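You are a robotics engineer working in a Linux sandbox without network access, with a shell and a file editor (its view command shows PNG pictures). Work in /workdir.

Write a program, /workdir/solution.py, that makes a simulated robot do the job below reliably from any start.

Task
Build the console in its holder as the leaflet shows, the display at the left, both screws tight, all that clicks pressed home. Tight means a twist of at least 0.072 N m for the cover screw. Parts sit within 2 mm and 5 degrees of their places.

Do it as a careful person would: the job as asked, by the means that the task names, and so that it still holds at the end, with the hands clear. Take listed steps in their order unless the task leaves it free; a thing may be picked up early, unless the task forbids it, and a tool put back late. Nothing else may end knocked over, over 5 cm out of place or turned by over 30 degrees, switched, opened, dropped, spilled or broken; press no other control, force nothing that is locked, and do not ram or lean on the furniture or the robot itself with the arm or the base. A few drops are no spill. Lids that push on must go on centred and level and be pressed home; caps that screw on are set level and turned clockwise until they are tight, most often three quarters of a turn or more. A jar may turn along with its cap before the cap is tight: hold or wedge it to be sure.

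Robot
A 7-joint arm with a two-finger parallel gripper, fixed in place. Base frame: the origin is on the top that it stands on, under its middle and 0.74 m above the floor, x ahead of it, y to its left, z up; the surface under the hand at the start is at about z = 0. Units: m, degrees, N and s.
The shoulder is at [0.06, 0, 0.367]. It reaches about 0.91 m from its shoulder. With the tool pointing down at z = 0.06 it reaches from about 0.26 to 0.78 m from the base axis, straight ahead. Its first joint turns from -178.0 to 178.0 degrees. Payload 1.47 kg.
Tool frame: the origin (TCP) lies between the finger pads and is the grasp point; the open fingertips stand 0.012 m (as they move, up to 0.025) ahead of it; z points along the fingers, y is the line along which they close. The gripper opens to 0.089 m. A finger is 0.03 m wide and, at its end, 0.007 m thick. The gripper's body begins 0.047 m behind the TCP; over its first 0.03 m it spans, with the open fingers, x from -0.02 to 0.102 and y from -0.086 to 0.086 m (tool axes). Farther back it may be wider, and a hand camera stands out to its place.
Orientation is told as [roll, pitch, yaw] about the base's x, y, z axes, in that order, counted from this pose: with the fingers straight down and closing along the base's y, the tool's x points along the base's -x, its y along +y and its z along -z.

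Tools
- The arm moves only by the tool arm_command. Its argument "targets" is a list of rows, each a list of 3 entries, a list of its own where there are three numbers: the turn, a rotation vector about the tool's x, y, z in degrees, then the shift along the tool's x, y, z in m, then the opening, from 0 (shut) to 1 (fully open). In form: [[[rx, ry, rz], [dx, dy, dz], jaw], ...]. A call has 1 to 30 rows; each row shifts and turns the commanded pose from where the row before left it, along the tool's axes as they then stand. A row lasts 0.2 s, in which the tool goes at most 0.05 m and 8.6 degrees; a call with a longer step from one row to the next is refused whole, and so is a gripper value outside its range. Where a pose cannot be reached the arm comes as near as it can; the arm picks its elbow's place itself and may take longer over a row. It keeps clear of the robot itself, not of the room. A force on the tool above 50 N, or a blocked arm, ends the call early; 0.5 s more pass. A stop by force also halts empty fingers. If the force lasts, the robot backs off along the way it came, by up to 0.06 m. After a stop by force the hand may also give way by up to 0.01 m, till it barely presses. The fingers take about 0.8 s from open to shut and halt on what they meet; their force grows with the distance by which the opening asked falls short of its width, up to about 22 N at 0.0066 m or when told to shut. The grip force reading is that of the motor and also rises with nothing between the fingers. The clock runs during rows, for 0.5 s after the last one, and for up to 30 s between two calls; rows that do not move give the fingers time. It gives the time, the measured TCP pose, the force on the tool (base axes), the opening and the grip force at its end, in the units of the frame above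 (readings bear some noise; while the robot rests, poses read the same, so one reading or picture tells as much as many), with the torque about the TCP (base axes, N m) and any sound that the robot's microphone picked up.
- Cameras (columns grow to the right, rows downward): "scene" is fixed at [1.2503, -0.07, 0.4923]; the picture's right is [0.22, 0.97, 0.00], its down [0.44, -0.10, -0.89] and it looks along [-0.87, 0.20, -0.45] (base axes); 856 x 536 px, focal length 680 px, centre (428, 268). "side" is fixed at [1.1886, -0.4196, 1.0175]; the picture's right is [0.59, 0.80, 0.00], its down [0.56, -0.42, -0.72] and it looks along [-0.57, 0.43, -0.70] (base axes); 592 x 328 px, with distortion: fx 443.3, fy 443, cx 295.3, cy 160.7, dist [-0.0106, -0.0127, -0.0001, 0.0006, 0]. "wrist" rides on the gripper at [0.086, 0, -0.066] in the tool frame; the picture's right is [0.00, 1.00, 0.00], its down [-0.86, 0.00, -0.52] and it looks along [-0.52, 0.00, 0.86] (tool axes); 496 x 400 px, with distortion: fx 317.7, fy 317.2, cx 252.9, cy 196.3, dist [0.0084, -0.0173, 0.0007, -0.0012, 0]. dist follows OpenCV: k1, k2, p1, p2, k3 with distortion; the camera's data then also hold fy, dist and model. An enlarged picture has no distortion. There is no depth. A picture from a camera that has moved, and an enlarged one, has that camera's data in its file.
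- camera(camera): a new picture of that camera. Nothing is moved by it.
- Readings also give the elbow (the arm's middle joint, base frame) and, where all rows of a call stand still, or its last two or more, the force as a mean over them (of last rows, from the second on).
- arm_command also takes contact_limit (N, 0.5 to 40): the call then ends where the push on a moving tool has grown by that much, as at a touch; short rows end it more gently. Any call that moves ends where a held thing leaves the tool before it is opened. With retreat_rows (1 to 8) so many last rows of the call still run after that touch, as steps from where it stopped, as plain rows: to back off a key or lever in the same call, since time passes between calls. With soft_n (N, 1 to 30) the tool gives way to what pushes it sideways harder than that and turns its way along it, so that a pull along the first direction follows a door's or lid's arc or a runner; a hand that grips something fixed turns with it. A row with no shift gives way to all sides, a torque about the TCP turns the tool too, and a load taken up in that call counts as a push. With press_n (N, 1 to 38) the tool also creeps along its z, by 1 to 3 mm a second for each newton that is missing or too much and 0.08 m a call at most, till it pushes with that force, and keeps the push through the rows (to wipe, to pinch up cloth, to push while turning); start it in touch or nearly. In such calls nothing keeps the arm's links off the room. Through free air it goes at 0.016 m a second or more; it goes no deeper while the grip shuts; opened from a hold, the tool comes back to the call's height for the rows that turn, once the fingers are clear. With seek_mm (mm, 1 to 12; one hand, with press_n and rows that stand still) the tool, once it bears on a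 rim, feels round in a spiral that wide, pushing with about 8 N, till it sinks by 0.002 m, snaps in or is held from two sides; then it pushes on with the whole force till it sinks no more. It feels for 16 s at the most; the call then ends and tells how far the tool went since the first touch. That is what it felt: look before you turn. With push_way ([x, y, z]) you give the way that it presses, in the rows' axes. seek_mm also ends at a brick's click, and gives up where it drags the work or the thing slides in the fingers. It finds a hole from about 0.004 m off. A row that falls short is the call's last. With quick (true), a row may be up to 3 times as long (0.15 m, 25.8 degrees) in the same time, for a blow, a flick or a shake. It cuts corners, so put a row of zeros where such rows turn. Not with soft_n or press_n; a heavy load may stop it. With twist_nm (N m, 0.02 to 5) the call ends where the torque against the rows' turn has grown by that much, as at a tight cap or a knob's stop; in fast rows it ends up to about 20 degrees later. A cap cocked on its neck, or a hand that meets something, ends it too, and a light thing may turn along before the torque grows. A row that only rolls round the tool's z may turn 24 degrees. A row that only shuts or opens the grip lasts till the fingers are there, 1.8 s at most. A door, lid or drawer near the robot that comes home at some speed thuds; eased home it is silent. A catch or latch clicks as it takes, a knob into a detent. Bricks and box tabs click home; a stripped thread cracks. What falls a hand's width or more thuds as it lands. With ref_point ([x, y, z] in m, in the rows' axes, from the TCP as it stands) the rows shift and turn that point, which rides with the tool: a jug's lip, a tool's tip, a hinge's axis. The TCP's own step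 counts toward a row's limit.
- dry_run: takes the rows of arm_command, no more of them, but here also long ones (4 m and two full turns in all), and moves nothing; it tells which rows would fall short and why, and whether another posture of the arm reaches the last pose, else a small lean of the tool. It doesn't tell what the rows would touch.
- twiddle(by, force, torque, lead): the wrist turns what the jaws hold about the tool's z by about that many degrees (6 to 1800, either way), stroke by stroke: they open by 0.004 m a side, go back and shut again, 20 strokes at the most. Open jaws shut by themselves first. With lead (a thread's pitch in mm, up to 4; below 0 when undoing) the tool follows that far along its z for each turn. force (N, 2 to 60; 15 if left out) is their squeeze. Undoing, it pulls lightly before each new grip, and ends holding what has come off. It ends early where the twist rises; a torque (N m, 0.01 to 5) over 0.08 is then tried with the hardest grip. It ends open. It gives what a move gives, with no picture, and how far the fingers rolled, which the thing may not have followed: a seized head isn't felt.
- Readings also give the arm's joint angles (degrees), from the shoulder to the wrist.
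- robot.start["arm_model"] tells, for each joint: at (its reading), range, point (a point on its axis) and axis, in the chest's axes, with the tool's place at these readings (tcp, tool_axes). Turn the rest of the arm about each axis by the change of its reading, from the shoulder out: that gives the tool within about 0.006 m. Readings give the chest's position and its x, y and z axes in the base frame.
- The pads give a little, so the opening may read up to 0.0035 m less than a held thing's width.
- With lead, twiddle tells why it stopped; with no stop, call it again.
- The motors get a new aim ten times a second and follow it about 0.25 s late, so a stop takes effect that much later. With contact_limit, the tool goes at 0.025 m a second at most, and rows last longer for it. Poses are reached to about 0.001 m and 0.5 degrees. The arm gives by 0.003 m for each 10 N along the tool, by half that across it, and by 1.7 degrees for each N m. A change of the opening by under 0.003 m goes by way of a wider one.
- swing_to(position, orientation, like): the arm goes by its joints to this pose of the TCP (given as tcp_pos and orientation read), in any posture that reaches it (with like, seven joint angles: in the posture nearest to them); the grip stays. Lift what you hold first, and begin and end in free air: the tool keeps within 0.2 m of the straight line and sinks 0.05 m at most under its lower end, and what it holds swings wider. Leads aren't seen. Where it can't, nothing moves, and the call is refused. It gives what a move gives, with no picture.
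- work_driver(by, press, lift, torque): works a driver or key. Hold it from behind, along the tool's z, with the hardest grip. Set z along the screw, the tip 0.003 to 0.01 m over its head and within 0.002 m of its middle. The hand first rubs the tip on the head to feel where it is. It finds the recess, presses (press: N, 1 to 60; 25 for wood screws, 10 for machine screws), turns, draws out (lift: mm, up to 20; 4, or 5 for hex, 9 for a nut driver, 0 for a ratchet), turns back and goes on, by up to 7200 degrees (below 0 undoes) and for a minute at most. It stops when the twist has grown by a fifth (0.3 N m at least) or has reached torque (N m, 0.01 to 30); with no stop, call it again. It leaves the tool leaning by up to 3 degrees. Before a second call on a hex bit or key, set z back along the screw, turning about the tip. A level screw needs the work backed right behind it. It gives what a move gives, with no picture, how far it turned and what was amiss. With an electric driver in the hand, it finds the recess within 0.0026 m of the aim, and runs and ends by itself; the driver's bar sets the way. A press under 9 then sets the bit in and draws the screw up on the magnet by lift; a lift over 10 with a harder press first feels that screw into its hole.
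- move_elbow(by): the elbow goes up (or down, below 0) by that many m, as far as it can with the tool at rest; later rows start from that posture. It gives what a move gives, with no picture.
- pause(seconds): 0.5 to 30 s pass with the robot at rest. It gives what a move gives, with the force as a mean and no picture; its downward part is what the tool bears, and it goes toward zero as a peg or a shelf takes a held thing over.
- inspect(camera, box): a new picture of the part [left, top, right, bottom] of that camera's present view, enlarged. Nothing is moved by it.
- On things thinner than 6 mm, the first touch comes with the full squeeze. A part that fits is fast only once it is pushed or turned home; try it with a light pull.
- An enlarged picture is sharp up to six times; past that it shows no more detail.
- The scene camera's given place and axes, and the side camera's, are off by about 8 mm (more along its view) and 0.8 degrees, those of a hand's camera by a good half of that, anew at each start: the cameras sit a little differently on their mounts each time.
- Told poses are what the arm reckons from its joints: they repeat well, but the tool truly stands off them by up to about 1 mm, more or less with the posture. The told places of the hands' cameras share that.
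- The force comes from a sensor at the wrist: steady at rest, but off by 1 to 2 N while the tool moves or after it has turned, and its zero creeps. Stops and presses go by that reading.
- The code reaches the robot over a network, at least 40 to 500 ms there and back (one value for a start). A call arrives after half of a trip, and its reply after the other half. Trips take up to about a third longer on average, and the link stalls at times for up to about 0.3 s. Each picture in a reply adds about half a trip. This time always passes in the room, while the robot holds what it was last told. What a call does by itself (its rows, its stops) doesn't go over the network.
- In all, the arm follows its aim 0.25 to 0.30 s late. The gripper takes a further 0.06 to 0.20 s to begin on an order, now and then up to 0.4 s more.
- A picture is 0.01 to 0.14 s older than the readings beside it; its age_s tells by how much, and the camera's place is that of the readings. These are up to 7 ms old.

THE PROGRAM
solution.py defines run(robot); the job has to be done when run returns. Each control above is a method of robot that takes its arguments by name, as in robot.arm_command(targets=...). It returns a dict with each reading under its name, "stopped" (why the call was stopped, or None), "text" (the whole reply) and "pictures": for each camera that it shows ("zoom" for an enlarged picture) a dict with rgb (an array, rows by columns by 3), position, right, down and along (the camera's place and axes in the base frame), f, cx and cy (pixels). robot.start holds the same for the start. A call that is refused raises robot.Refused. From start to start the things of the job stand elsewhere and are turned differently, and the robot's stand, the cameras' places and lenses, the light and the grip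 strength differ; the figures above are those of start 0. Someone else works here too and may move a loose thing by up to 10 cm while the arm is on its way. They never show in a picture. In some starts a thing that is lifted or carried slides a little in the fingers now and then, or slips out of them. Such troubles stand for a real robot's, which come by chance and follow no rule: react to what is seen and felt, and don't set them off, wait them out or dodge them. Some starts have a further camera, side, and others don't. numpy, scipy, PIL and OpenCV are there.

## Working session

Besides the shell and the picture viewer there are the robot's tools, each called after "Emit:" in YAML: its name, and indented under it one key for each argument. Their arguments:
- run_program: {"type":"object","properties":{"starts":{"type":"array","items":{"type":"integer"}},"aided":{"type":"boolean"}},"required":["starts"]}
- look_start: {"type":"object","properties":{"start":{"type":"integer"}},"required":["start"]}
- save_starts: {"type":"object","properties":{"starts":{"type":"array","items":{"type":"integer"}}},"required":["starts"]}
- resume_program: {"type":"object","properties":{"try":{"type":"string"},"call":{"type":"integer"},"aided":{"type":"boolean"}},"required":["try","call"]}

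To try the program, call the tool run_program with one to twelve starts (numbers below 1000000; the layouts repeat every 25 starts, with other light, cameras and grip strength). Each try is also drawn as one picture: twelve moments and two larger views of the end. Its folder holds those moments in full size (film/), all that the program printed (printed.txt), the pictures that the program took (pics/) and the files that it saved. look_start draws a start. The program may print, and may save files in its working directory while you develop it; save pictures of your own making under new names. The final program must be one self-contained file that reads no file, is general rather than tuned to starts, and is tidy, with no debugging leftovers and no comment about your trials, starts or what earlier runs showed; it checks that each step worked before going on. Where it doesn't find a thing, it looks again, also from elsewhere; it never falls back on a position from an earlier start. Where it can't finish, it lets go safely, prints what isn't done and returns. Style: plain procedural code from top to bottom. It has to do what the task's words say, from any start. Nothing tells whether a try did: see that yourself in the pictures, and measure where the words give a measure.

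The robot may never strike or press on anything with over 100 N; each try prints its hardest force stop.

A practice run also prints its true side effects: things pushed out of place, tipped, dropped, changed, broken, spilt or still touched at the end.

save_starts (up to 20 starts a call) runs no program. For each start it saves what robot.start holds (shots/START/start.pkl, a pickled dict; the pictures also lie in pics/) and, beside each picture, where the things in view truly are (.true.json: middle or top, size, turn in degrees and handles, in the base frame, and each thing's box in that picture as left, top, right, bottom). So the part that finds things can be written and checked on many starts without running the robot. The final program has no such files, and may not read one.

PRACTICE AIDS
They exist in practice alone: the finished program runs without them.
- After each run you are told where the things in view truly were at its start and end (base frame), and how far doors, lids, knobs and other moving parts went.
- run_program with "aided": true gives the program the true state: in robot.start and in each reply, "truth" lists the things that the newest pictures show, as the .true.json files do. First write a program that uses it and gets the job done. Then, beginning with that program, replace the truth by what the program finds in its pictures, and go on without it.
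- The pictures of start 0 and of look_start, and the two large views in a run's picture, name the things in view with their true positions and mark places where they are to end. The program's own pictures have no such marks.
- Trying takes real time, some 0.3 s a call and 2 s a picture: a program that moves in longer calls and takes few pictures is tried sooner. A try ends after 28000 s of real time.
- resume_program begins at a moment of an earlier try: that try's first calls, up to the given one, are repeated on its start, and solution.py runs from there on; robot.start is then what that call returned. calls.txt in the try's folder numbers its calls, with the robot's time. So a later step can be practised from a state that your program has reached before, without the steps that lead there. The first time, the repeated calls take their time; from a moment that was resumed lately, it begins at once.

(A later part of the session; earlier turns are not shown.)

View /workdir/view/m1.jpg

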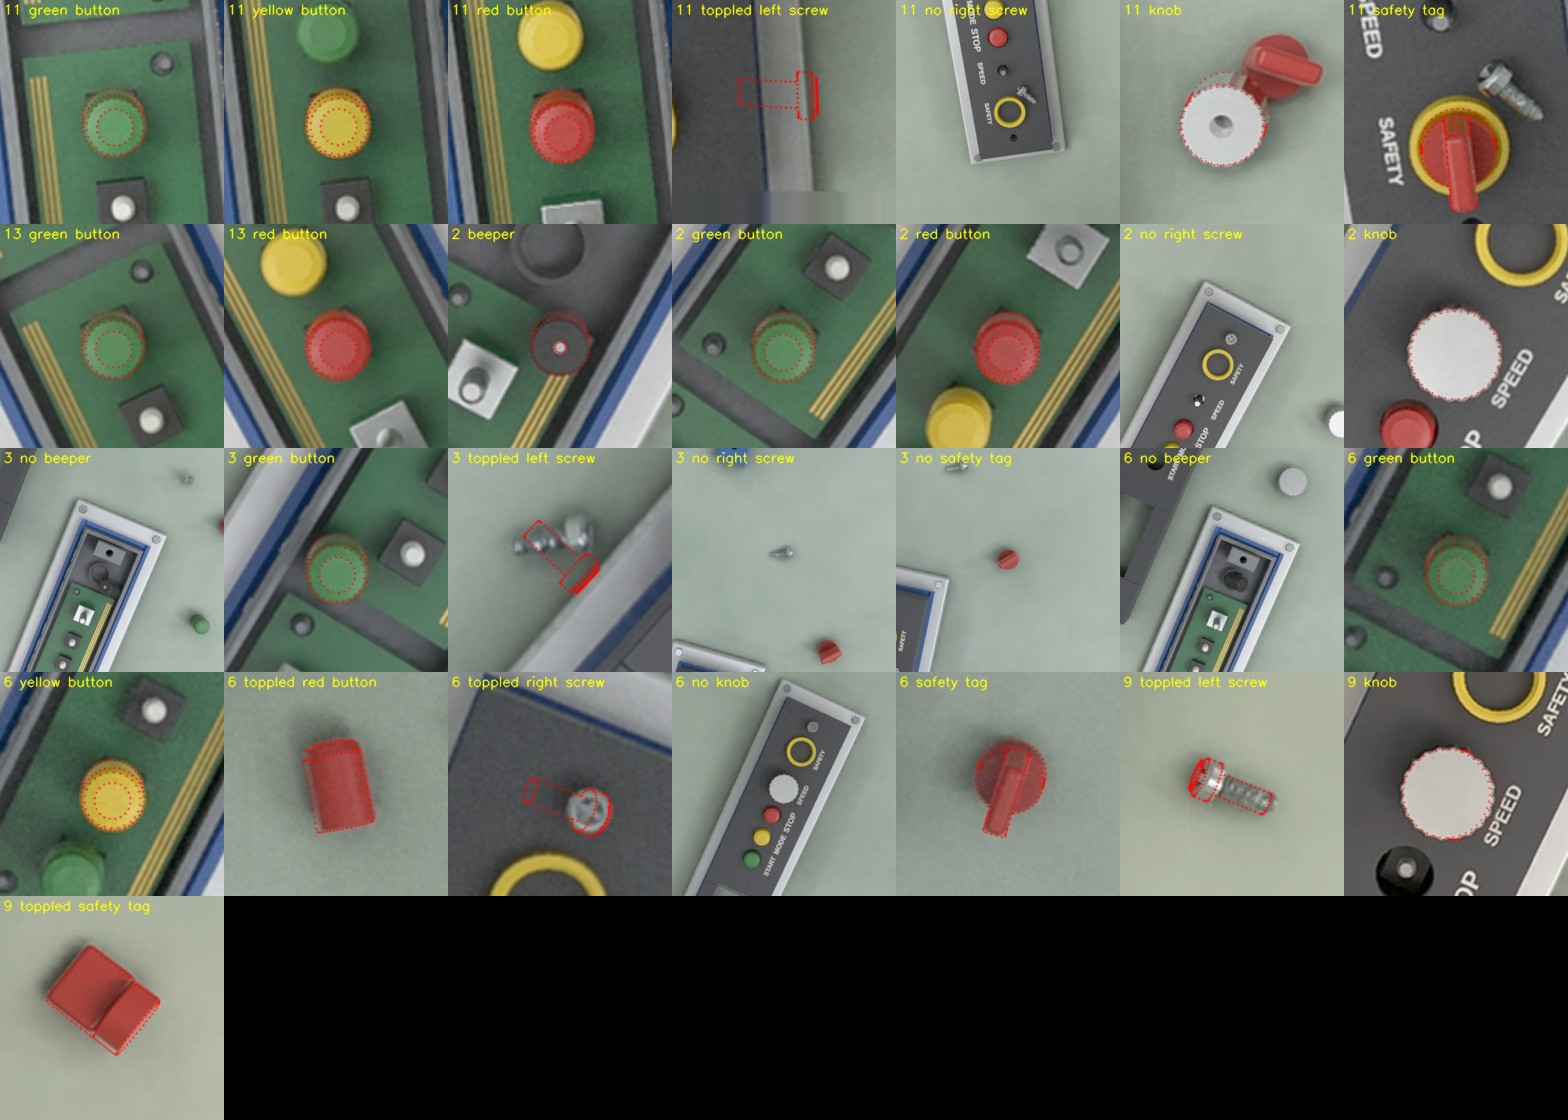

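```bash
cd /workdir && ls && wc -l src/*.py && ls runs 2>/dev/null | tail -5; ls
```

```text
dev
old
pics
runs
shots
solution.py
src
start0
view
   65 src/a_head.py
   57 src/b_shape.py
  167 src/c_parts.py
  217 src/d_fit.py
  221 src/e_arm.py
  184 src/f_route.py
  382 src/g_find.py
  259 src/h_grip.py
  193 src/i_build.py
  199 src/j_screw.py
   43 src/k_run.py
 1987 total
fake_5
fake_6
fake_7
fake_8
fake_9
dev
old
pics
runs
shots
solution.py
src
start0
view
```

```bash
cd /workdir && cat src/j_screw.py src/k_run.py
```

```text
# ---------------------------------------------------------------- the screwdriver
# It is taken steeply from behind and then tipped on the table till it points along the fingers.

STEEP = 58.0
FROM_BEHIND = shift(-70, 0, 26.3) @ turn(z=180) @ DOWN @ turn(y=STEEP)
STROKE = 270.0
LONG_STROKES = 6
BIT_PUSH = 8.0
SEATING = 0.03
TIGHT = 0.095
ZERO_DRIFT = 0.001
SCREW_HEIGHT = 17.5


def driver_tip(rig):
    """Where the driver's tip is, in the tool's frame."""
    return (rig["held"] @ DRIVER_TIP)[:3, 3]


def slant_of(rig):
    """The angle by which the driver's tip stands off the tool's axis, toward the camera."""
    return np.degrees(np.arctan2(*driver_tip(rig)[[0, 2]]))


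def measure_driver(rig, swivel):
    """Measures how the driver sits in the hand; tells whether it was seen well."""
    shape, tip = driver_shape(), rig["tool"] @ rig["held"] @ DRIVER_TIP
    views = [look(rig, corners((33 + 6 * swivel, 33, 206), tip, 8)), look(rig, corners((20 + 6 * swivel, 20, 40), tip, 10))]
    fits = []
    for tilt in np.arange(-swivel, swivel + 0.1, 0.75):
        pose = rig["tool"] @ turn(y=tilt) @ rig["held"] @ DRIVER_TIP
        pose = search(shape, [pose], views[:1], (3, 3, 2 + swivel), pose)[0]
        for reach in (2, 0.8):
            pose, share = refine(shape, pose, views, (2, 1, 2, 1, 2, 0.01), pose @ shift(z=165), reach)
        fits.append((pose, share))
    pose, share = max(fits, key=lambda fit: fit[1])
    if share > 0.6:
        rig["held"] = inverse(rig["tool"]) @ pose @ inverse(DRIVER_TIP)
    return share > 0.6 or (swivel < 9 and measure_driver(rig, 9))


def tipping_pose(rig, site, slant):
    """The tool's pose, turned as the site is, with the driver at this slant and its tip on the site."""
    return site @ shift(*-apply(turn(y=slant), (0, 0, length(driver_tip(rig)))))


def tipping_site(rig, lean, slants, near):
    """A spot on the table, and a way to lean the hand, where there is room to tip the driver through these slants."""
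    things, hand = obstacles(rig, "driver"), hand_points(33 + FINGER_ROOM)
    for spot in free_spots(rig, "driver", near):
        for yaw in (0, 30, -30, 60, -60, 90, -90, 120, -120, 150, -150, 180):
            site = spot @ turn(z=180 + yaw) @ DOWN @ turn(y=lean)
            tools = [tipping_pose(rig, site, slant) for slant in slants]
            drivers = [site @ turn(y=slant) @ turn(x=180) @ inverse(DRIVER_TIP) for slant in slants]
            if all(in_reach(tool, 25) and cv2.pointPolygonTest(rig["table"], tuple(tool[:2, 3]), True) > 45 for tool in tools):
                if min(gaps_to(things[1:], hand, tools).min(), gaps_to(things[1:], part_points("driver"), drivers).min()) > 20:
                    if all(effort(rig, tool, hand, things) < EASY for tool in tools):
                        return site
    raise RuntimeError("there is no room on the table to turn the screwdriver")


def tip_driver(rig, lean, slant, near):
    """Sets the driver's tip on the table and lowers the hand round it, so that it swivels between the fingers."""
    site = tipping_site(rig, lean, (slant_of(rig), slant), near)
    if not carry(rig, shift(z=25) @ tipping_pose(rig, site, slant_of(rig)) @ rig["held"]):
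        return False
    measure_driver(rig, 3)
    first = slant_of(rig)
    move(rig, [shift(z=10) @ tipping_pose(rig, site, first)])
    touch(rig, shift(z=-3) @ tipping_pose(rig, site, first), 2.0)
    move(rig, [shift(z=-1) @ tipping_pose(rig, site, angle) for angle in np.linspace(first, slant, 9)], step=6.0)
    rig["held"] = turn(y=slant - first) @ rig["held"]
    return still_held(rig)


def line_up_driver(rig):
    """Swivels the driver till its tip lies on the tool's axis; tells whether it does."""
    if not tip_driver(rig, -42, 4, rig["tool"]):
        return False
    for _ in range(4):
        measure_driver(rig, 2.25)
        tip = driver_tip(rig)
        if tip[0] < 3.5:
            break
        move(rig, [rig["aim"] @ shift(tip[0] - 1.5, 0, tip[2] - length(tip))], step=5.0)
        rig["held"] = turn(y=-slant_of(rig)) @ rig["held"]
    return still_held(rig)


def lay_driver_down(rig, near):
    if tip_driver(rig, STEEP, 23.0, near):
        tip = rig["tool"] @ rig["held"] @ DRIVER_TIP
        release(rig, upright(*tip[:2, 3], 0, yaw_of(rig["tool"])) @ shift(-DRIVER_TIP[0, 3]), 14)


def over_screw(rig, name, roll, height, centring=1.2):
    """The tool's pose with the driver's tip this high over the head of the loose screw.

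    The hand circles round the tip, but keeps a little nearer to the screw, which draws the tip toward the tool's axis.
    """
    head, tip = seat_of(rig, name) @ shift(z=SCREW_HEIGHT + height), driver_tip(rig)
    tip[:2] *= max(0.0, 1 - centring / (length(tip[:2]) + 1e-9))
    return upright(*head[:3, 3], bearing_of(head) + roll + 180) @ DOWN @ shift(*-tip)


def tip_height(rig, name):
    return rig["tool"][2, 3] - over_screw(rig, name, 0, 0)[2, 3]


def roll_through(rig, poses):
    reply = note(rig, rig["robot"].arm_command(targets=rows_through(rig["aim"], poses, 0)))
    rig["aim"] = rig["tool"] if reply["stopped"] else poses[-1]


def torque(rig):
    return rig["reply"]["wrist_torque"][2]


def drive(rig, name, roll, angle):
    """Turns the bit clockwise from this roll while pushing on it; gives the torque that is then read."""
    height = tip_height(rig, name)
    turned = np.r_[0, np.linspace(2, angle - 2, int(angle / 12) + 2), angle, angle]
    poses = [bearing_down(rig, over_screw(rig, name, roll - part, height - part / 450), BIT_PUSH) for part in turned]
    roll_through(rig, poses)
    return torque(rig)


def stroke(rig, name, step):
    """Sets the bit into the screw, turns it step by step as far as the wrist goes or till it is tight, and lifts it out.

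    Gives the twist that the screw bore. The sensor's zero wanders as the wrist rolls, so that is told by how far
    the reading falls as the bit lets go.
    """
    touch(rig, shift(z=-9 - tip_height(rig, name)) @ rig["aim"], 2.0, 1.0)
    swing(rig, over_screw(rig, name, STROKE / 2, tip_height(rig, name)))
    roll, twist, tare = STROKE / 2, 0.0, torque(rig)
    while roll > -STROKE / 2 - 25 * (twist > SEATING) and twist < TIGHT and still_held(rig):
        angle = 6.0 if twist > SEATING else min(step, 90.0 if roll > 100 else roll + STROKE / 2)
        reading = drive(rig, name, roll, angle)
        tare += min(0.7 * (reading - tare), ZERO_DRIFT * angle)
        roll, twist = roll - angle, reading - tare
    height = tip_height(rig, name)
    for _ in range(8):
        if torque(rig) - tare > 0.01 and twist > SEATING:
            roll += 1.0
            move(rig, [bearing_down(rig, over_screw(rig, name, roll, height), 4)], settle=1)
    move(rig, [over_screw(rig, name, roll, height), over_screw(rig, name, roll, height + 7)], step=4.0)
    borne = tare + twist - torque(rig)
    roll_through(rig, [rig["aim"] @ turn(z=-part) for part in np.linspace(0, STROKE / 2 - roll, 15)[1:]])
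    return borne


def tighten(rig, name):
    """Runs a screw down with the driver till it bears the twist, twice over if that comes early; tells whether it does."""
    if not carry(rig, over_screw(rig, name, STROKE / 2, 12) @ rig["held"]):
        return False
    twists = [0.0]
    for _ in range(20):
        if not measure_driver(rig, 1.5) or length(driver_tip(rig) - [0, 0, 174]) > 18:
            return False
        seat = seat_of(rig, name)
        measure_built(rig, "cover", look(rig, corners((50, 50, 18), seat)), seat, [(PARTS["driver"]["shape"], rig["tool"] @ rig["held"])])
        move(rig, [over_screw(rig, name, STROKE / 2, min(3.0, tip_height(rig, name)), centring=0)], settle=1)
        due = rig["strokes"][name] >= LONG_STROKES
        twists.append(stroke(rig, name, 6.0 if twists[-1] > SEATING + 0.01 else 18.0 if due else 180.0))
        rig["strokes"][name] += 1
        if not still_held(rig) or min(twists[-1 if due else -2:]) > TIGHT:
            return still_held(rig)
        swing(rig, rig["aim"], postures(rig, rig["aim"])[0])
    raise RuntimeError(f"the {name} does not get tight")


def put_driver_back(rig, home):
    places = [home @ shift(x, y) for x, y in ((0, 0), (15, 0), (-15, 0), (0, 15), (0, -15), (30, 0), (-30, 0))]
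    for place in places:
        grips = [(grip, width, 0) for _, grip, width in islice(workable(rig, "driver", moving_grips("driver", place)), 4)]
        if grips:
            fetch(rig, "driver", grips)
            if set_down(rig, place):
                return
    raise RuntimeError("the screwdriver could not be put back")


def tighten_screws(rig):
    locate(rig, "driver")
    home, loose = rig["poses"]["driver"], list(SCREWS)
    for _ in range(4):
        fetch(rig, "driver", [(FROM_BEHIND, 33, 0)])
        if line_up_driver(rig):
            while loose and still_held(rig) and tighten(rig, loose[0]):
                loose.pop(0)
        if still_held(rig):
            lay_driver_down(rig, home)
        if not loose:
            put_driver_back(rig, home)
            return
    raise RuntimeError("the screws could not be tightened")


# ---------------------------------------------------------------- the job

STEPS = ["shell", "display board", "key board", "beeper", "green button", "yellow button", "red button", "cover",
         "left screw", "right screw", "tightening the screws", "window", "knob", "safety tag"]


def new_rig(robot):
    rig = {"robot": robot, "model": robot.start["arm_model"], "wrist": make_view(robot.start["pictures"]["wrist"]),
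           "opening": WIDE_OPEN, "holding": None, "held": None, "finger sights": [], "table": np.zeros((0, 2)),
           "fixtures": {}, "poses": {}, "first seen": {}, "last seen": {}, "misses": [], "dead ends": [], "built": [],
           "strokes": dict.fromkeys(SCREWS, 0)}
    note(rig, robot.start)
    rig.update(aim=rig["tool"], mount=inverse(rig["tool"]) @ rig["wrist"]["told"])
    return rig


def stand_clear(rig):
    """Sets down what the hand still holds, and lifts the hand away."""
    if still_held(rig):
        if rig["holding"] == "driver" and driver_tip(rig)[2] > 150:
            lay_driver_down(rig, rig["tool"])
        else:
            put_aside(rig)
    rise(rig)


def run(robot):
    rig, steps = new_rig(robot), list(STEPS)
    try:
        survey(rig)
        while steps:
            if steps[0] in PARTS:
                fit_part(rig, steps[0])
            else:
                tighten_screws(rig)
            steps.pop(0)
        print("The console is built.")
    except (RuntimeError, robot.Refused) as trouble:
        print(f"Stopped because {trouble}. Not done: {', '.join(steps)}.")
    try:
        stand_clear(rig)
    except (RuntimeError, robot.Refused) as trouble:
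        print(f"The hand could not stand clear: {trouble}.")
```

```bash
cd /workdir && cat src/g_find.py
```

```text
# ---------------------------------------------------------------- finding the things

TABLE_TINT = np.array([0.88, 1.0, 0.87], np.float32)
FITS = 0.55
DOUBLES = {"safety tag": "red button", "red button": "safety tag", "display board": "key board", "key board": "display board",
           "cover": "shell", "shell": "cover"}

# Where the camera looks from: bearing from the holder's, distance from the shoulder, height, and the hand's lean.
OVERVIEWS = [(0, 530, 580, 33), (33, 530, 580, 24), (-33, 530, 580, 24)]
FURTHER_VIEWS = [(-30, 430, 340, 5), (25, 430, 340, 5), (60, 440, 480, 15), (25, 680, 480, 42), (-20, 680, 480, 42),
                 (-60, 440, 480, 15), (0, 560, 400, 12)]


def bearing_of(pose):
    return np.degrees(np.arctan2(pose[1, 3] - SHOULDER[1], pose[0, 3] - SHOULDER[0]))


def roll_of(tool):
    """How far the hand is rolled from having its camera on the side away from the robot."""
    return abs(wrap(yaw_of(tool) - bearing_of(tool)))


def vantage(bearing, distance, height, lean):
    """The tool's pose that puts the camera there; with a lean of 31 degrees it looks straight down."""
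    return upright(*SHOULDER[:2], height, bearing) @ upright(distance, 0, 0, 180) @ DOWN @ turn(y=lean) @ shift(-86, 0, 66)


def panorama(rig):
    """The hand camera's whole view, pieced together from nine enlarged pictures."""
    whole = look(rig)
    size, zoom = np.array(whole["rgb"].shape[1::-1]), 2.75
    rough = cv2.resize(whole["light"], None, fx=zoom, fy=zoom, interpolation=cv2.INTER_LINEAR)
    view = dict(whole, f=whole["f"] * zoom, centre=(whole["centre"] + 0.5) * zoom - 0.5)
    total, weights = 1e-4 * rough, np.full_like(rough, 1e-4)
    for corner in [(u, v) for u in (0, 0.32, 0.64) for v in (0, 0.32, 0.64)]:
        flat = (np.add(corner, [[0], [0.36]]) * size - whole["centre"]) / whole["f"]
        tile = look(rig, apply(whole["pose"], 100 * np.c_[flat, [1, 1]]))
        scale = view["f"] / tile["f"]
        onto = np.c_[np.diag(scale), view["centre"] - scale * tile["centre"]]
        rows, columns = (np.clip(np.minimum(np.arange(n), np.arange(n)[::-1]) - 2, 0, 40) for n in tile["rgb"].shape[:2])
        weight = cv2.warpAffine(np.outer(rows, columns).astype(np.float32), onto, rough.shape[1::-1])[..., None]
        light = cv2.warpAffine(tile["light"], onto, rough.shape[1::-1], flags=cv2.INTER_CUBIC)
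        gain = cv2.blur(rough * weight + 1, (151, 151)) / cv2.blur(light * weight + 1, (151, 151))
        total, weights = total + weight * light * gain, weights + weight
    light = np.clip(total / weights, 0, 255)
    return dict(view, light=light, rgb=light.astype(np.uint8))


def blue_frame(view):
    """The pose of the blue patch that has the size of the holder's rim, or None."""
    red, green, blue = cv2.split(view["light"] + 8)
    blueness = blue / (0.7 * red + 0.3 * green)
    pose, least = None, 50.0
    for level in np.median(blueness) * np.array([1.2, 1.35, 1.5, 1.75]):
        mask = (blueness > level).astype(np.uint8)
        for contour in cv2.findContours(cv2.morphologyEx(mask, cv2.MORPH_CLOSE, np.ones((3, 3))), cv2.RETR_EXTERNAL,
                                        cv2.CHAIN_APPROX_SIMPLE)[0]:
            points = on_level(view, contour[:, 0], HOLDER_FLOOR + 3)
            middle, sides, angle = cv2.minAreaRect(points[:, :2].astype(np.float32))
            misfit = abs(max(sides) - 283) + abs(min(sides) - 66)
            if misfit < least and length(middle) < 900:
                pose, least = upright(*middle, HOLDER_FLOOR, angle + 90 * (sides[1] > sides[0])), misfit
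    return pose


def find_leaflet(holder, views):
    """The leaflet's pose and how well it fits. It stands beside the holder, facing it."""
    fits = []
    for view in views:
        for side in (holder, holder @ turn(z=180)):
            poses = [side @ upright(0, 270, -HOLDER_FLOOR, yaw) for yaw in np.arange(-7.5, 8, 1.5)]
            pose = search(LEAFLET, poses, [view], (260, 70, 0), side, grain=4.0)[0]
            pose = search(LEAFLET, [pose @ turn(z=yaw) for yaw in np.arange(-1, 1.1, 0.5)], [view], (8, 8, 0), grain=1.0)[0]
            fits.append(refine(LEAFLET, pose, views, (5, 5, 1, 0.5, 0.1, 2), reach=3))
    return max(fits, key=lambda fit: fit[1])


def colour_maps(rig, view):
    """How much each pixel looks like each kind of thing, with the light judged by the table's colour."""
    around = apply(rig["holder"], [(x, y, -HOLDER_FLOOR) for x in range(-400, 401, 8) for y in range(-160, 221, 8)])
    around = around[inside(view, pixels(view, around)) & ~hidden(around, view["pose"][:3, 3], view["hiders"])]
    smooth = cv2.GaussianBlur(view["light"], (0, 0), 1.2) + 3
    if len(around) > 600:
        colours = sample(smooth, pixels(view, around))
        greenness = colours[:, 1] / colours.sum(1)
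        rig["table colour"] = np.median(colours[greenness > np.percentile(greenness, 35)], 0)
    red, green, blue = cv2.split(smooth * (TABLE_TINT / rig["table colour"]))
    greenness = 2 * green / (red + blue) - 1
    tone = np.log(smooth + 20)
    tone -= cv2.GaussianBlur(tone, (0, 0), 3)
    edges = np.sqrt(sum(cv2.Sobel(tone, -1, u, 1 - u, scale=0.125) ** 2 for u in (0, 1)).sum(2))
    edges = cv2.GaussianBlur(edges, (0, 0), 1)
    plain = (greenness > 0.08) & (greenness < 0.25) & (np.abs(red - blue) < 0.15 * green) & (green > 0.3)
    edges /= np.percentile(edges, 30)
    maps = {"red": (red > 1.6 * green) & (red > 1.6 * blue), "yellow": (green > 1.5 * blue) & (red > 1.5 * blue),
            "green": (green > 1.35 * red) & (green > 1.15 * blue), "blue": (blue > 1.4 * red) & (blue > 1.15 * green),
            "grey": (greenness < 0.075) & (np.abs(red - blue) < 0.25 * green), "dark": (greenness < 0.11) & (green < 0.6),
            "handle": (greenness < 0.075) & (red > 0.95 * blue), "orange": (red > 1.25 * green) & (green > 1.15 * blue),
            "table": plain & (edges < 2.5),
            "busy": np.clip(edges / 5 - 0.5, 0, 1), "hazy": np.clip((0.15 - greenness) / 0.1, -0.5, 1) + 0.5 * (edges > 2.5)}
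    return {colour: likeness.astype(np.float16) for colour, likeness in maps.items()}


def fill_outline(mask, view, points, value):
    cv2.fillConvexPoly(mask, cv2.convexHull(np.round(pixels(view, points)).astype(np.int32)), value)


def open_table(rig, view):
    """A mask of where the view shows the table's top, less the fixtures. Widens what is known of the table's outline."""
    rows, columns = view["rgb"].shape[:2]
    grid = np.stack(np.meshgrid(np.arange(2, columns, 4), np.arange(2, rows, 4)), -1)
    points = on_level(view, grid, 0.5).reshape(-1, 3)
    fixtures = [(STAND, np.eye(4)), *rig["fixtures"].values()]
    shown = ~hidden(points, view["pose"][:3, 3], view["hiders"] + fixtures) & (length(points[:, :2] - SHOULDER[:2]) < 950)
    shown = shown.reshape(grid.shape[:2]).astype(np.uint8)
    bare = cv2.blur(sample(np.float32(view["colours"]["table"]), grid) * shown, (9, 9)) > 0.9
    count, labels, stats, _ = cv2.connectedComponentsWithStats(bare.astype(np.uint8))
    bare = cv2.dilate((bare & (stats[labels, cv2.CC_STAT_AREA] > 400)).astype(np.uint8), np.ones((9, 9)))
    known = np.r_[rig["table"], points[bare.ravel() > 0, :2]]
    rig["table"] = cv2.convexHull(known.astype(np.float32))[:, 0]
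    return cv2.resize(cv2.erode(shown, np.ones((3, 3))), (columns, rows), interpolation=cv2.INTER_NEAREST)


def likely_places(view, likeness, size):
    """Poses at which a patch of this size stands out from its surroundings, each with its score."""
    cell = max(1.0, size[1] / 13)
    rows, columns = likeness.shape
    span = np.clip(on_level(view, [(0, 0), (columns, 0), (0, rows), (columns, rows)], 0)[:, :2], -900, 1000)
    grid = np.stack(np.meshgrid(*[np.arange(low, high, cell) for low, high in zip(span.min(0), span.max(0))]), -1)
    uv = pixels(view, np.dstack([grid, np.full(grid.shape[:2], 0.6 * size[2])]))
    plan = sample(cv2.GaussianBlur(likeness, (0, 0), cell / 2), uv) * inside(view, uv)
    steps = np.arange(-int((size[0] / 2 + 20) / cell), int((size[0] / 2 + 20) / cell) + 1) * cell
    yaws, scores = np.arange(0, 180, 180 if size[0] == size[1] else 5 if size[0] > 150 else 10), []
    for yaw in np.radians(yaws):
        local = (steps + 1j * steps[:, None]) * np.exp(-1j * yaw)
        beyond = np.maximum(np.abs(local.real) - size[0] / 2, np.abs(local.imag) - size[1] / 2)
        patch, ring = beyond < -0.06 * size[1], (beyond > 5) & (beyond < 12)
        scores.append(cv2.filter2D(plan, -1, (patch / patch.sum() - ring / ring.sum()).astype(np.float32)))
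    score, best, places = np.max(scores, 0), np.argmax(scores, 0), []
    while len(places) < 5 and score.max() > 0.15:
        peak = np.unravel_index(score.argmax(), score.shape)
        places.append((score[peak], upright(*grid[peak], 0, yaws[best[peak]])))
        taken = cv2.boxPoints(((float(peak[1]), float(peak[0])), (1.2 * np.array(size[:2]) + 16) / cell, float(yaws[best[peak]])))
        cv2.fillConvexPoly(score, np.round(taken).astype(np.int32), 0)
    return places


def shown_share(view, name, pose):
    """The share of a part's top that the view takes in."""
    long, wide, high = PARTS[name]["size"]
    top = apply(pose, [(x, y, high) for x in np.linspace(-long / 2, long / 2, 9) for y in (-wide / 2, 0, wide / 2)])
    return np.mean(inside(view, pixels(view, top)) & ~hidden(top, view["pose"][:3, 3], view["hiders"]))


def swivels(name, swivel, grain):
    """Turns of a part by up to that much either way, in steps that move its ends by about the grain."""
    step = np.degrees(2.6 * grain / PARTS[name]["size"][0])
    count = int(swivel / step) if PARTS[name]["period"] else 0
    return [turn(z=index * step) for index in range(-count, count + 1)]


def either_way(name, pose):
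    return [pose, pose @ turn(z=180)] if PARTS[name]["period"] == 360 else [pose]


def match(name, guesses, view, span, swivel):
    """Fits a part that stands near one of the guesses; gives its pose and the share of its outline that is met."""
    shape, size, period = (PARTS[name][key] for key in ("shape", "size", "period"))
    fits, grain = [], max(0.5, size[0] / 200)
    for guess in guesses:
        pose = search(shape, [guess @ spin for spin in swivels(name, swivel, grain)], [view], (*span, 0), guess, grain=grain)[0]
        fits.append(refine(shape, pose, [view], (3, 3, 0.01, 0.01, 0.01, 3 if period else 0.01), reach=2.4 * grain))
    return max(fits, key=lambda fit: fit[1])


def unaccounted(rig, view):
    """A mask of where the view shows the table and none of the known things."""
    mask = np.zeros_like(view["open"])
    rim = np.concatenate([np.linspace(a, b, 20) for a, b in zip(rig["table"], np.roll(rig["table"], 1, 0))])
    fill_outline(mask, view, np.c_[rim, 0 * rim[:, 0]], 1)
    for name, pose in rig["poses"].items():
        fill_outline(mask, view, corners(PARTS[name]["size"], pose, 2.5), 0)
    return mask * view["open"]


def credit(rig, view, name, pose, share):
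    """How far a fit can be believed: less if it is cut off or was looked for there in vain, not if its double fits better."""
    if name in DOUBLES and share > FITS:
        if match(DOUBLES[name], either_way(name, pose), view, (10, 6), 90 if name == "red button" else 2)[1] > share:
            return 0.0
    misses = sum(other == PARTS[name]["size"] and length((pose - place)[:2, 3]) < 8 for other, place in rig["misses"])
    return share * min(1, shown_share(view, name, pose) / (0.7 if name == "driver" else 0.9)) * 0.85 ** misses


def sightings(rig, views, name):
    """Fits of a part at the places where the views show something like it."""
    size, places, fits = PARTS[name]["size"], [], []
    for view in views:
        likeness = np.float32(view["colours"][PARTS[name]["colour"]]) * unaccounted(rig, view)
        places += [(*place, view) for place in likely_places(view, likeness, (100, 30, 28) if name == "driver" else size)]
    for _, guess, view in sorted(places, key=lambda place: -place[0])[:5 if size[0] > 100 else 8]:
        if name == "driver":
            fits += [(view, *match(name, [handle @ shift(53)], view, (22, 16), 12)) for handle in either_way(name, guess)]
        else:
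            swivel = 90 if size[0] < 30 else 3 + 800 / size[0]
            fits.append((view, *match(name, either_way(name, guess), view, 5 + np.array(size[:2]) / 7, swivel)))
    for x in (-17, 17) if name in SCREWS and "screw block" in rig["poses"] else ():
        hole = rig["poses"]["screw block"] @ shift(x, 0, 8)
        for view in views if all(length((pose - hole)[:2, 3]) > 6 for pose in rig["poses"].values()) else ():
            if sample(np.float32(view["colours"]["blue"]), pixels(view, apply(hole, circle(0, 0, 17, 3)[0][1]))).mean() < 0.35:
                fits.append((view, *match(name, [hole], view, (2.5, 2.5), 0)))
    return [(pose, credit(rig, view, name, pose, share)) for view, pose, share in fits]


def forms_of(rig, name):
    """The ways in which a part may lie: one that has been lost from sight may have toppled."""
    return [name, "toppled " + name] if name in rig["last seen"] and "toppled " + name in PARTS else [name]


def known_form(rig, name):
    return next((form for form in forms_of(rig, name) if form in rig["poses"]), None)


def spot_parts(rig, views):
    """Enters the parts that these views show on the table and whose places are not known."""
    for view in views:
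        view["colours"] = colour_maps(rig, view)
        view["open"] = open_table(rig, view)
    for name in THINGS:
        if not known_form(rig, name):
            fits = [(form, *fit) for form in forms_of(rig, name) for fit in sightings(rig, views, form)]
            form, pose, share = max(fits, key=lambda fit: fit[2], default=(name, None, 0.0))
            if share > FITS:
                rig["poses"][form] = pose
                rig["first seen"].setdefault(name, pose)


def shapes_near(rig, name, pose):
    """What may hide some of a part that has this pose."""
    return [(HOLDER, rig["holder"])] + [
        (PARTS[other]["shape"], place) for other, place in rig["poses"].items()
        if other != name and length((place - pose)[:2, 3]) < (PARTS[name]["size"][0] + PARTS[other]["size"][0]) / 2 + 20]


def landing_places(rig, view, name, last):
    """Guesses at a fallen part's pose: under where it was last seen, and on patches of its colour near there."""
    colour, size = ("orange", (100, 30, 28)) if name == "driver" else (PARTS[name]["colour"], PARTS[name]["size"])
    likeness = np.float32(view["colours"][colour])
    for other, pose in rig["poses"].items():
        if PARTS[other]["colour"] == colour:
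            fill_outline(likeness, view, corners(PARTS[other]["size"], pose), 0)
    patches = [pose for _, pose in likely_places(view, likeness, size) if length((pose - last)[:2, 3]) < 170][:2]
    return [upright(*last[:2, 3], 0, yaw_of(last))] + [
        pose @ shift(53 * (name == "driver")) for patch in patches for pose in either_way(name, patch)]


def rests_on_things(rig, name, pose):
    """Whether a part at this pose is off the table's top, and touches what is known without sinking into it."""
    points = np.concatenate([item[1] for item in PARTS[name]["shape"] if item[0] == "edge"])
    things = [(TABLE, np.eye(4)), (HOLDER_BULK[:1], shift(z=-2) @ rig["holder"])] + [
        ([item for item in shape if item[0] == "solid"], place) for shape, place in shapes_near(rig, name, pose)]
    raised = corners(PARTS[name]["size"], pose)[::2, 2].max() > 2.5
    return raised and -2.2 < gaps_to(things, points, [pose]).min() < 2 + PARTS[name]["size"][0] / 20


def fit_fallen(rig, views, name, last):
    """Fits a part that may lie askew on top of other things to two views; gives its pose and how far it can be believed."""
    shape, size, period = (PARTS[name][key] for key in ("shape", "size", "period"))
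    grain, span, coarse = np.clip(size[0] / 50, 0.9, 2.3), 8 + size[0] / 10, []
    rolls, pitches = ([0], range(-5, 6)) if name == "driver" else (range(-30, 31, 15) if name in THINGS else [0], range(-2, 3))
    for guess in landing_places(rig, views[0], name, last):
        for tilt in [turn(roll, pitch * min(15, 1000 / size[0])) for roll in rolls for pitch in pitches]:
            poses = [guess @ spin @ shift(z=20) @ tilt for spin in swivels(name, 90 if size[0] < 30 else 7 + 800 / size[0], grain)]
            coarse.append(search(shape, poses, views, (span, span, 8), np.diag([1, 1, 3]), grain=grain))
    fits = []
    for pose, _ in sorted(coarse, key=lambda fit: -fit[1])[:20]:
        shaded = [dict(view, hiders=view["hiders"] + shapes_near(rig, name, pose)) for view in views]
        for reach in (2.4 * grain, 1.2):
            pose, share = refine(shape, pose, shaded, (3, 3, 4, 8, 8, 3 if period else 0.01), reach=reach)
        fits.append((pose, credit(rig, shaded[0], name, pose, share * rests_on_things(rig, name, pose))))
    return max(fits, key=lambda fit: fit[1])


def view_from(rig, bearing, distance, height, lean):
    """A list with the panorama from that vantage; empty if the arm cannot get there."""
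    if not travel(rig, vantage(bearing, distance, height, lean)):
        return []
    if rig["opening"] < WIDE_OPEN:
        set_fingers(rig, WIDE_OPEN)
    if not rig["finger sights"]:
        calibrate_mount(rig)
    return [panorama(rig)]


def holder_bearing(rig):
    glimpses = [blue_frame(make_view(picture)) for picture in rig["robot"].start["pictures"].values()]
    for bearing in [bearing_of(pose) for pose in glimpses if pose is not None] + [0, 35, -35]:
        if abs(bearing) < 90 and travel(rig, vantage(bearing, *OVERVIEWS[0][1:])):
            pose = blue_frame(look(rig))
            if pose is not None:
                return bearing_of(pose)
    raise RuntimeError("the holder was not found")


def measure_holder(rig, sights):
    """Looks closely at both ends of the holder, which also settles how the camera sits on the hand."""
    ends = set()
    for x, roll, back in ((-130, 0, 0), (130, 0, 50), (130, 70, 0), (-130, 70, 40)):
        end = rig["holder"] @ shift(x)
        if travel(rig, min((end @ upright(0, 0, 78, yaw) @ DOWN @ shift(-back) for yaw in (roll, roll + 180)), key=roll_of)):
            view = look(rig, corners((30, 63, 6), end, 5))
            pose = search(HOLDER, [rig["holder"]], [view], (5, 5, 4), end, grain=0.4)[0]
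            pose, share = refine(HOLDER, pose, [view], (2, 2, 2, 0.5, 0.5, 0.5), end)
            if share > 0.6:
                sights.append((view, HOLDER, pose))
                ends.add(x)
    if len(ends) < 2:
        raise RuntimeError("the holder could not be measured")
    rig["holder"] = polish_mount(rig, sights + 3 * rig["finger sights"], rig["holder"])


def survey(rig):
    """Finds the holder, the leaflet that tells its left from its right, and the parts."""
    move(rig, [shift(z=70) @ rig["aim"]], settle=0)
    bearing = holder_bearing(rig)
    views = [view for aside, *rest in OVERVIEWS for view in view_from(rig, bearing + aside, *rest)]
    views = [dict(view, pose=view["tool"] @ rig["mount"]) for view in views]
    fits = [(*refine(HOLDER, pose, [view], (5, 5, 0.5, 0.01, 0.01, 2), reach=2.5), view)
            for view, pose in zip(views, map(blue_frame, views)) if pose is not None]
    if not fits or not rig["finger sights"]:
        raise RuntimeError("the hand camera gave no clear picture of the holder and the fingers")
    holder, _, overview = max(fits, key=lambda fit: fit[1])
    leaflet, share = find_leaflet(holder, views)
    if share < 0.45:
        raise RuntimeError("the leaflet was not found")
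    rig["holder"] = holder if holder[:3, 0] @ leaflet[:3, 0] > 0 else holder @ turn(z=180)
    rig["fixtures"] = {"holder": (HOLDER_BULK, holder), "leaflet": (LEAFLET_BULK, leaflet), "wall": (WALL, leaflet)}
    measure_holder(rig, [(overview, HOLDER, rig["holder"])])
    spot_parts(rig, [dict(view, pose=view["tool"] @ rig["mount"]) for view in views])
    for aside, *rest in FURTHER_VIEWS:
        if len(rig["poses"]) < len(THINGS):
            spot_parts(rig, view_from(rig, bearing + aside, *rest))
    screws = {name: rig["poses"][name] for name in SCREWS if name in rig["poses"]}
    rig["poses"].update(zip(screws, sorted(screws.values(), key=lambda pose: length(pose[:2, 3] - SHOULDER[:2]))))


def look_near(rig, name):
    """Looks from two sides at the place where a part was last seen, for it on the table or on top of other things."""
    last = rig["last seen"][name]
    distance, bearing = length(last[:2, 3] - SHOULDER[:2]), bearing_of(last)
    eye = np.clip(distance + 40, 440, 680)
    lean, aside = 31 + np.degrees(np.arctan2(distance - eye, 480)), np.copysign(np.degrees(140 / eye), bearing)
    views = view_from(rig, bearing, eye, 400, lean) + view_from(rig, bearing - aside, eye, 400, lean)
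    spot_parts(rig, views)
    form, fits = known_form(rig, name), [(None, None, FITS + 0.15)]
    if form:
        pose = rig["poses"].pop(form)
        fits = [(form, pose, refine(PARTS[form]["shape"], pose, views, (3, 3, 1, 0.01, 0.01, 1), reach=1.2)[1] + 0.06)]
    if len(views) == 2 and fits[0][2] < 0.8:
        fits += [(form, *fit_fallen(rig, views, form, last)) for form in forms_of(rig, name)]
    form, pose, _ = max(fits, key=lambda fit: fit[2])
    if form:
        rig["poses"][form] = pose


def locate(rig, name):
    """Looks for a part whose place is not known: where it was last seen, all over the table, and all that once more.

    Gives the form in which it lies.
    """
    for _ in range(2):
        if name in rig["last seen"] and not known_form(rig, name):
            look_near(rig, name)
        for aside, *rest in OVERVIEWS + FURTHER_VIEWS:
            if not known_form(rig, name):
                spot_parts(rig, view_from(rig, bearing_of(rig["holder"]) + aside, *rest))
        if known_form(rig, name):
            return known_form(rig, name)
        rig["misses"].clear()
    raise RuntimeError(f"the {name} was not found")
```

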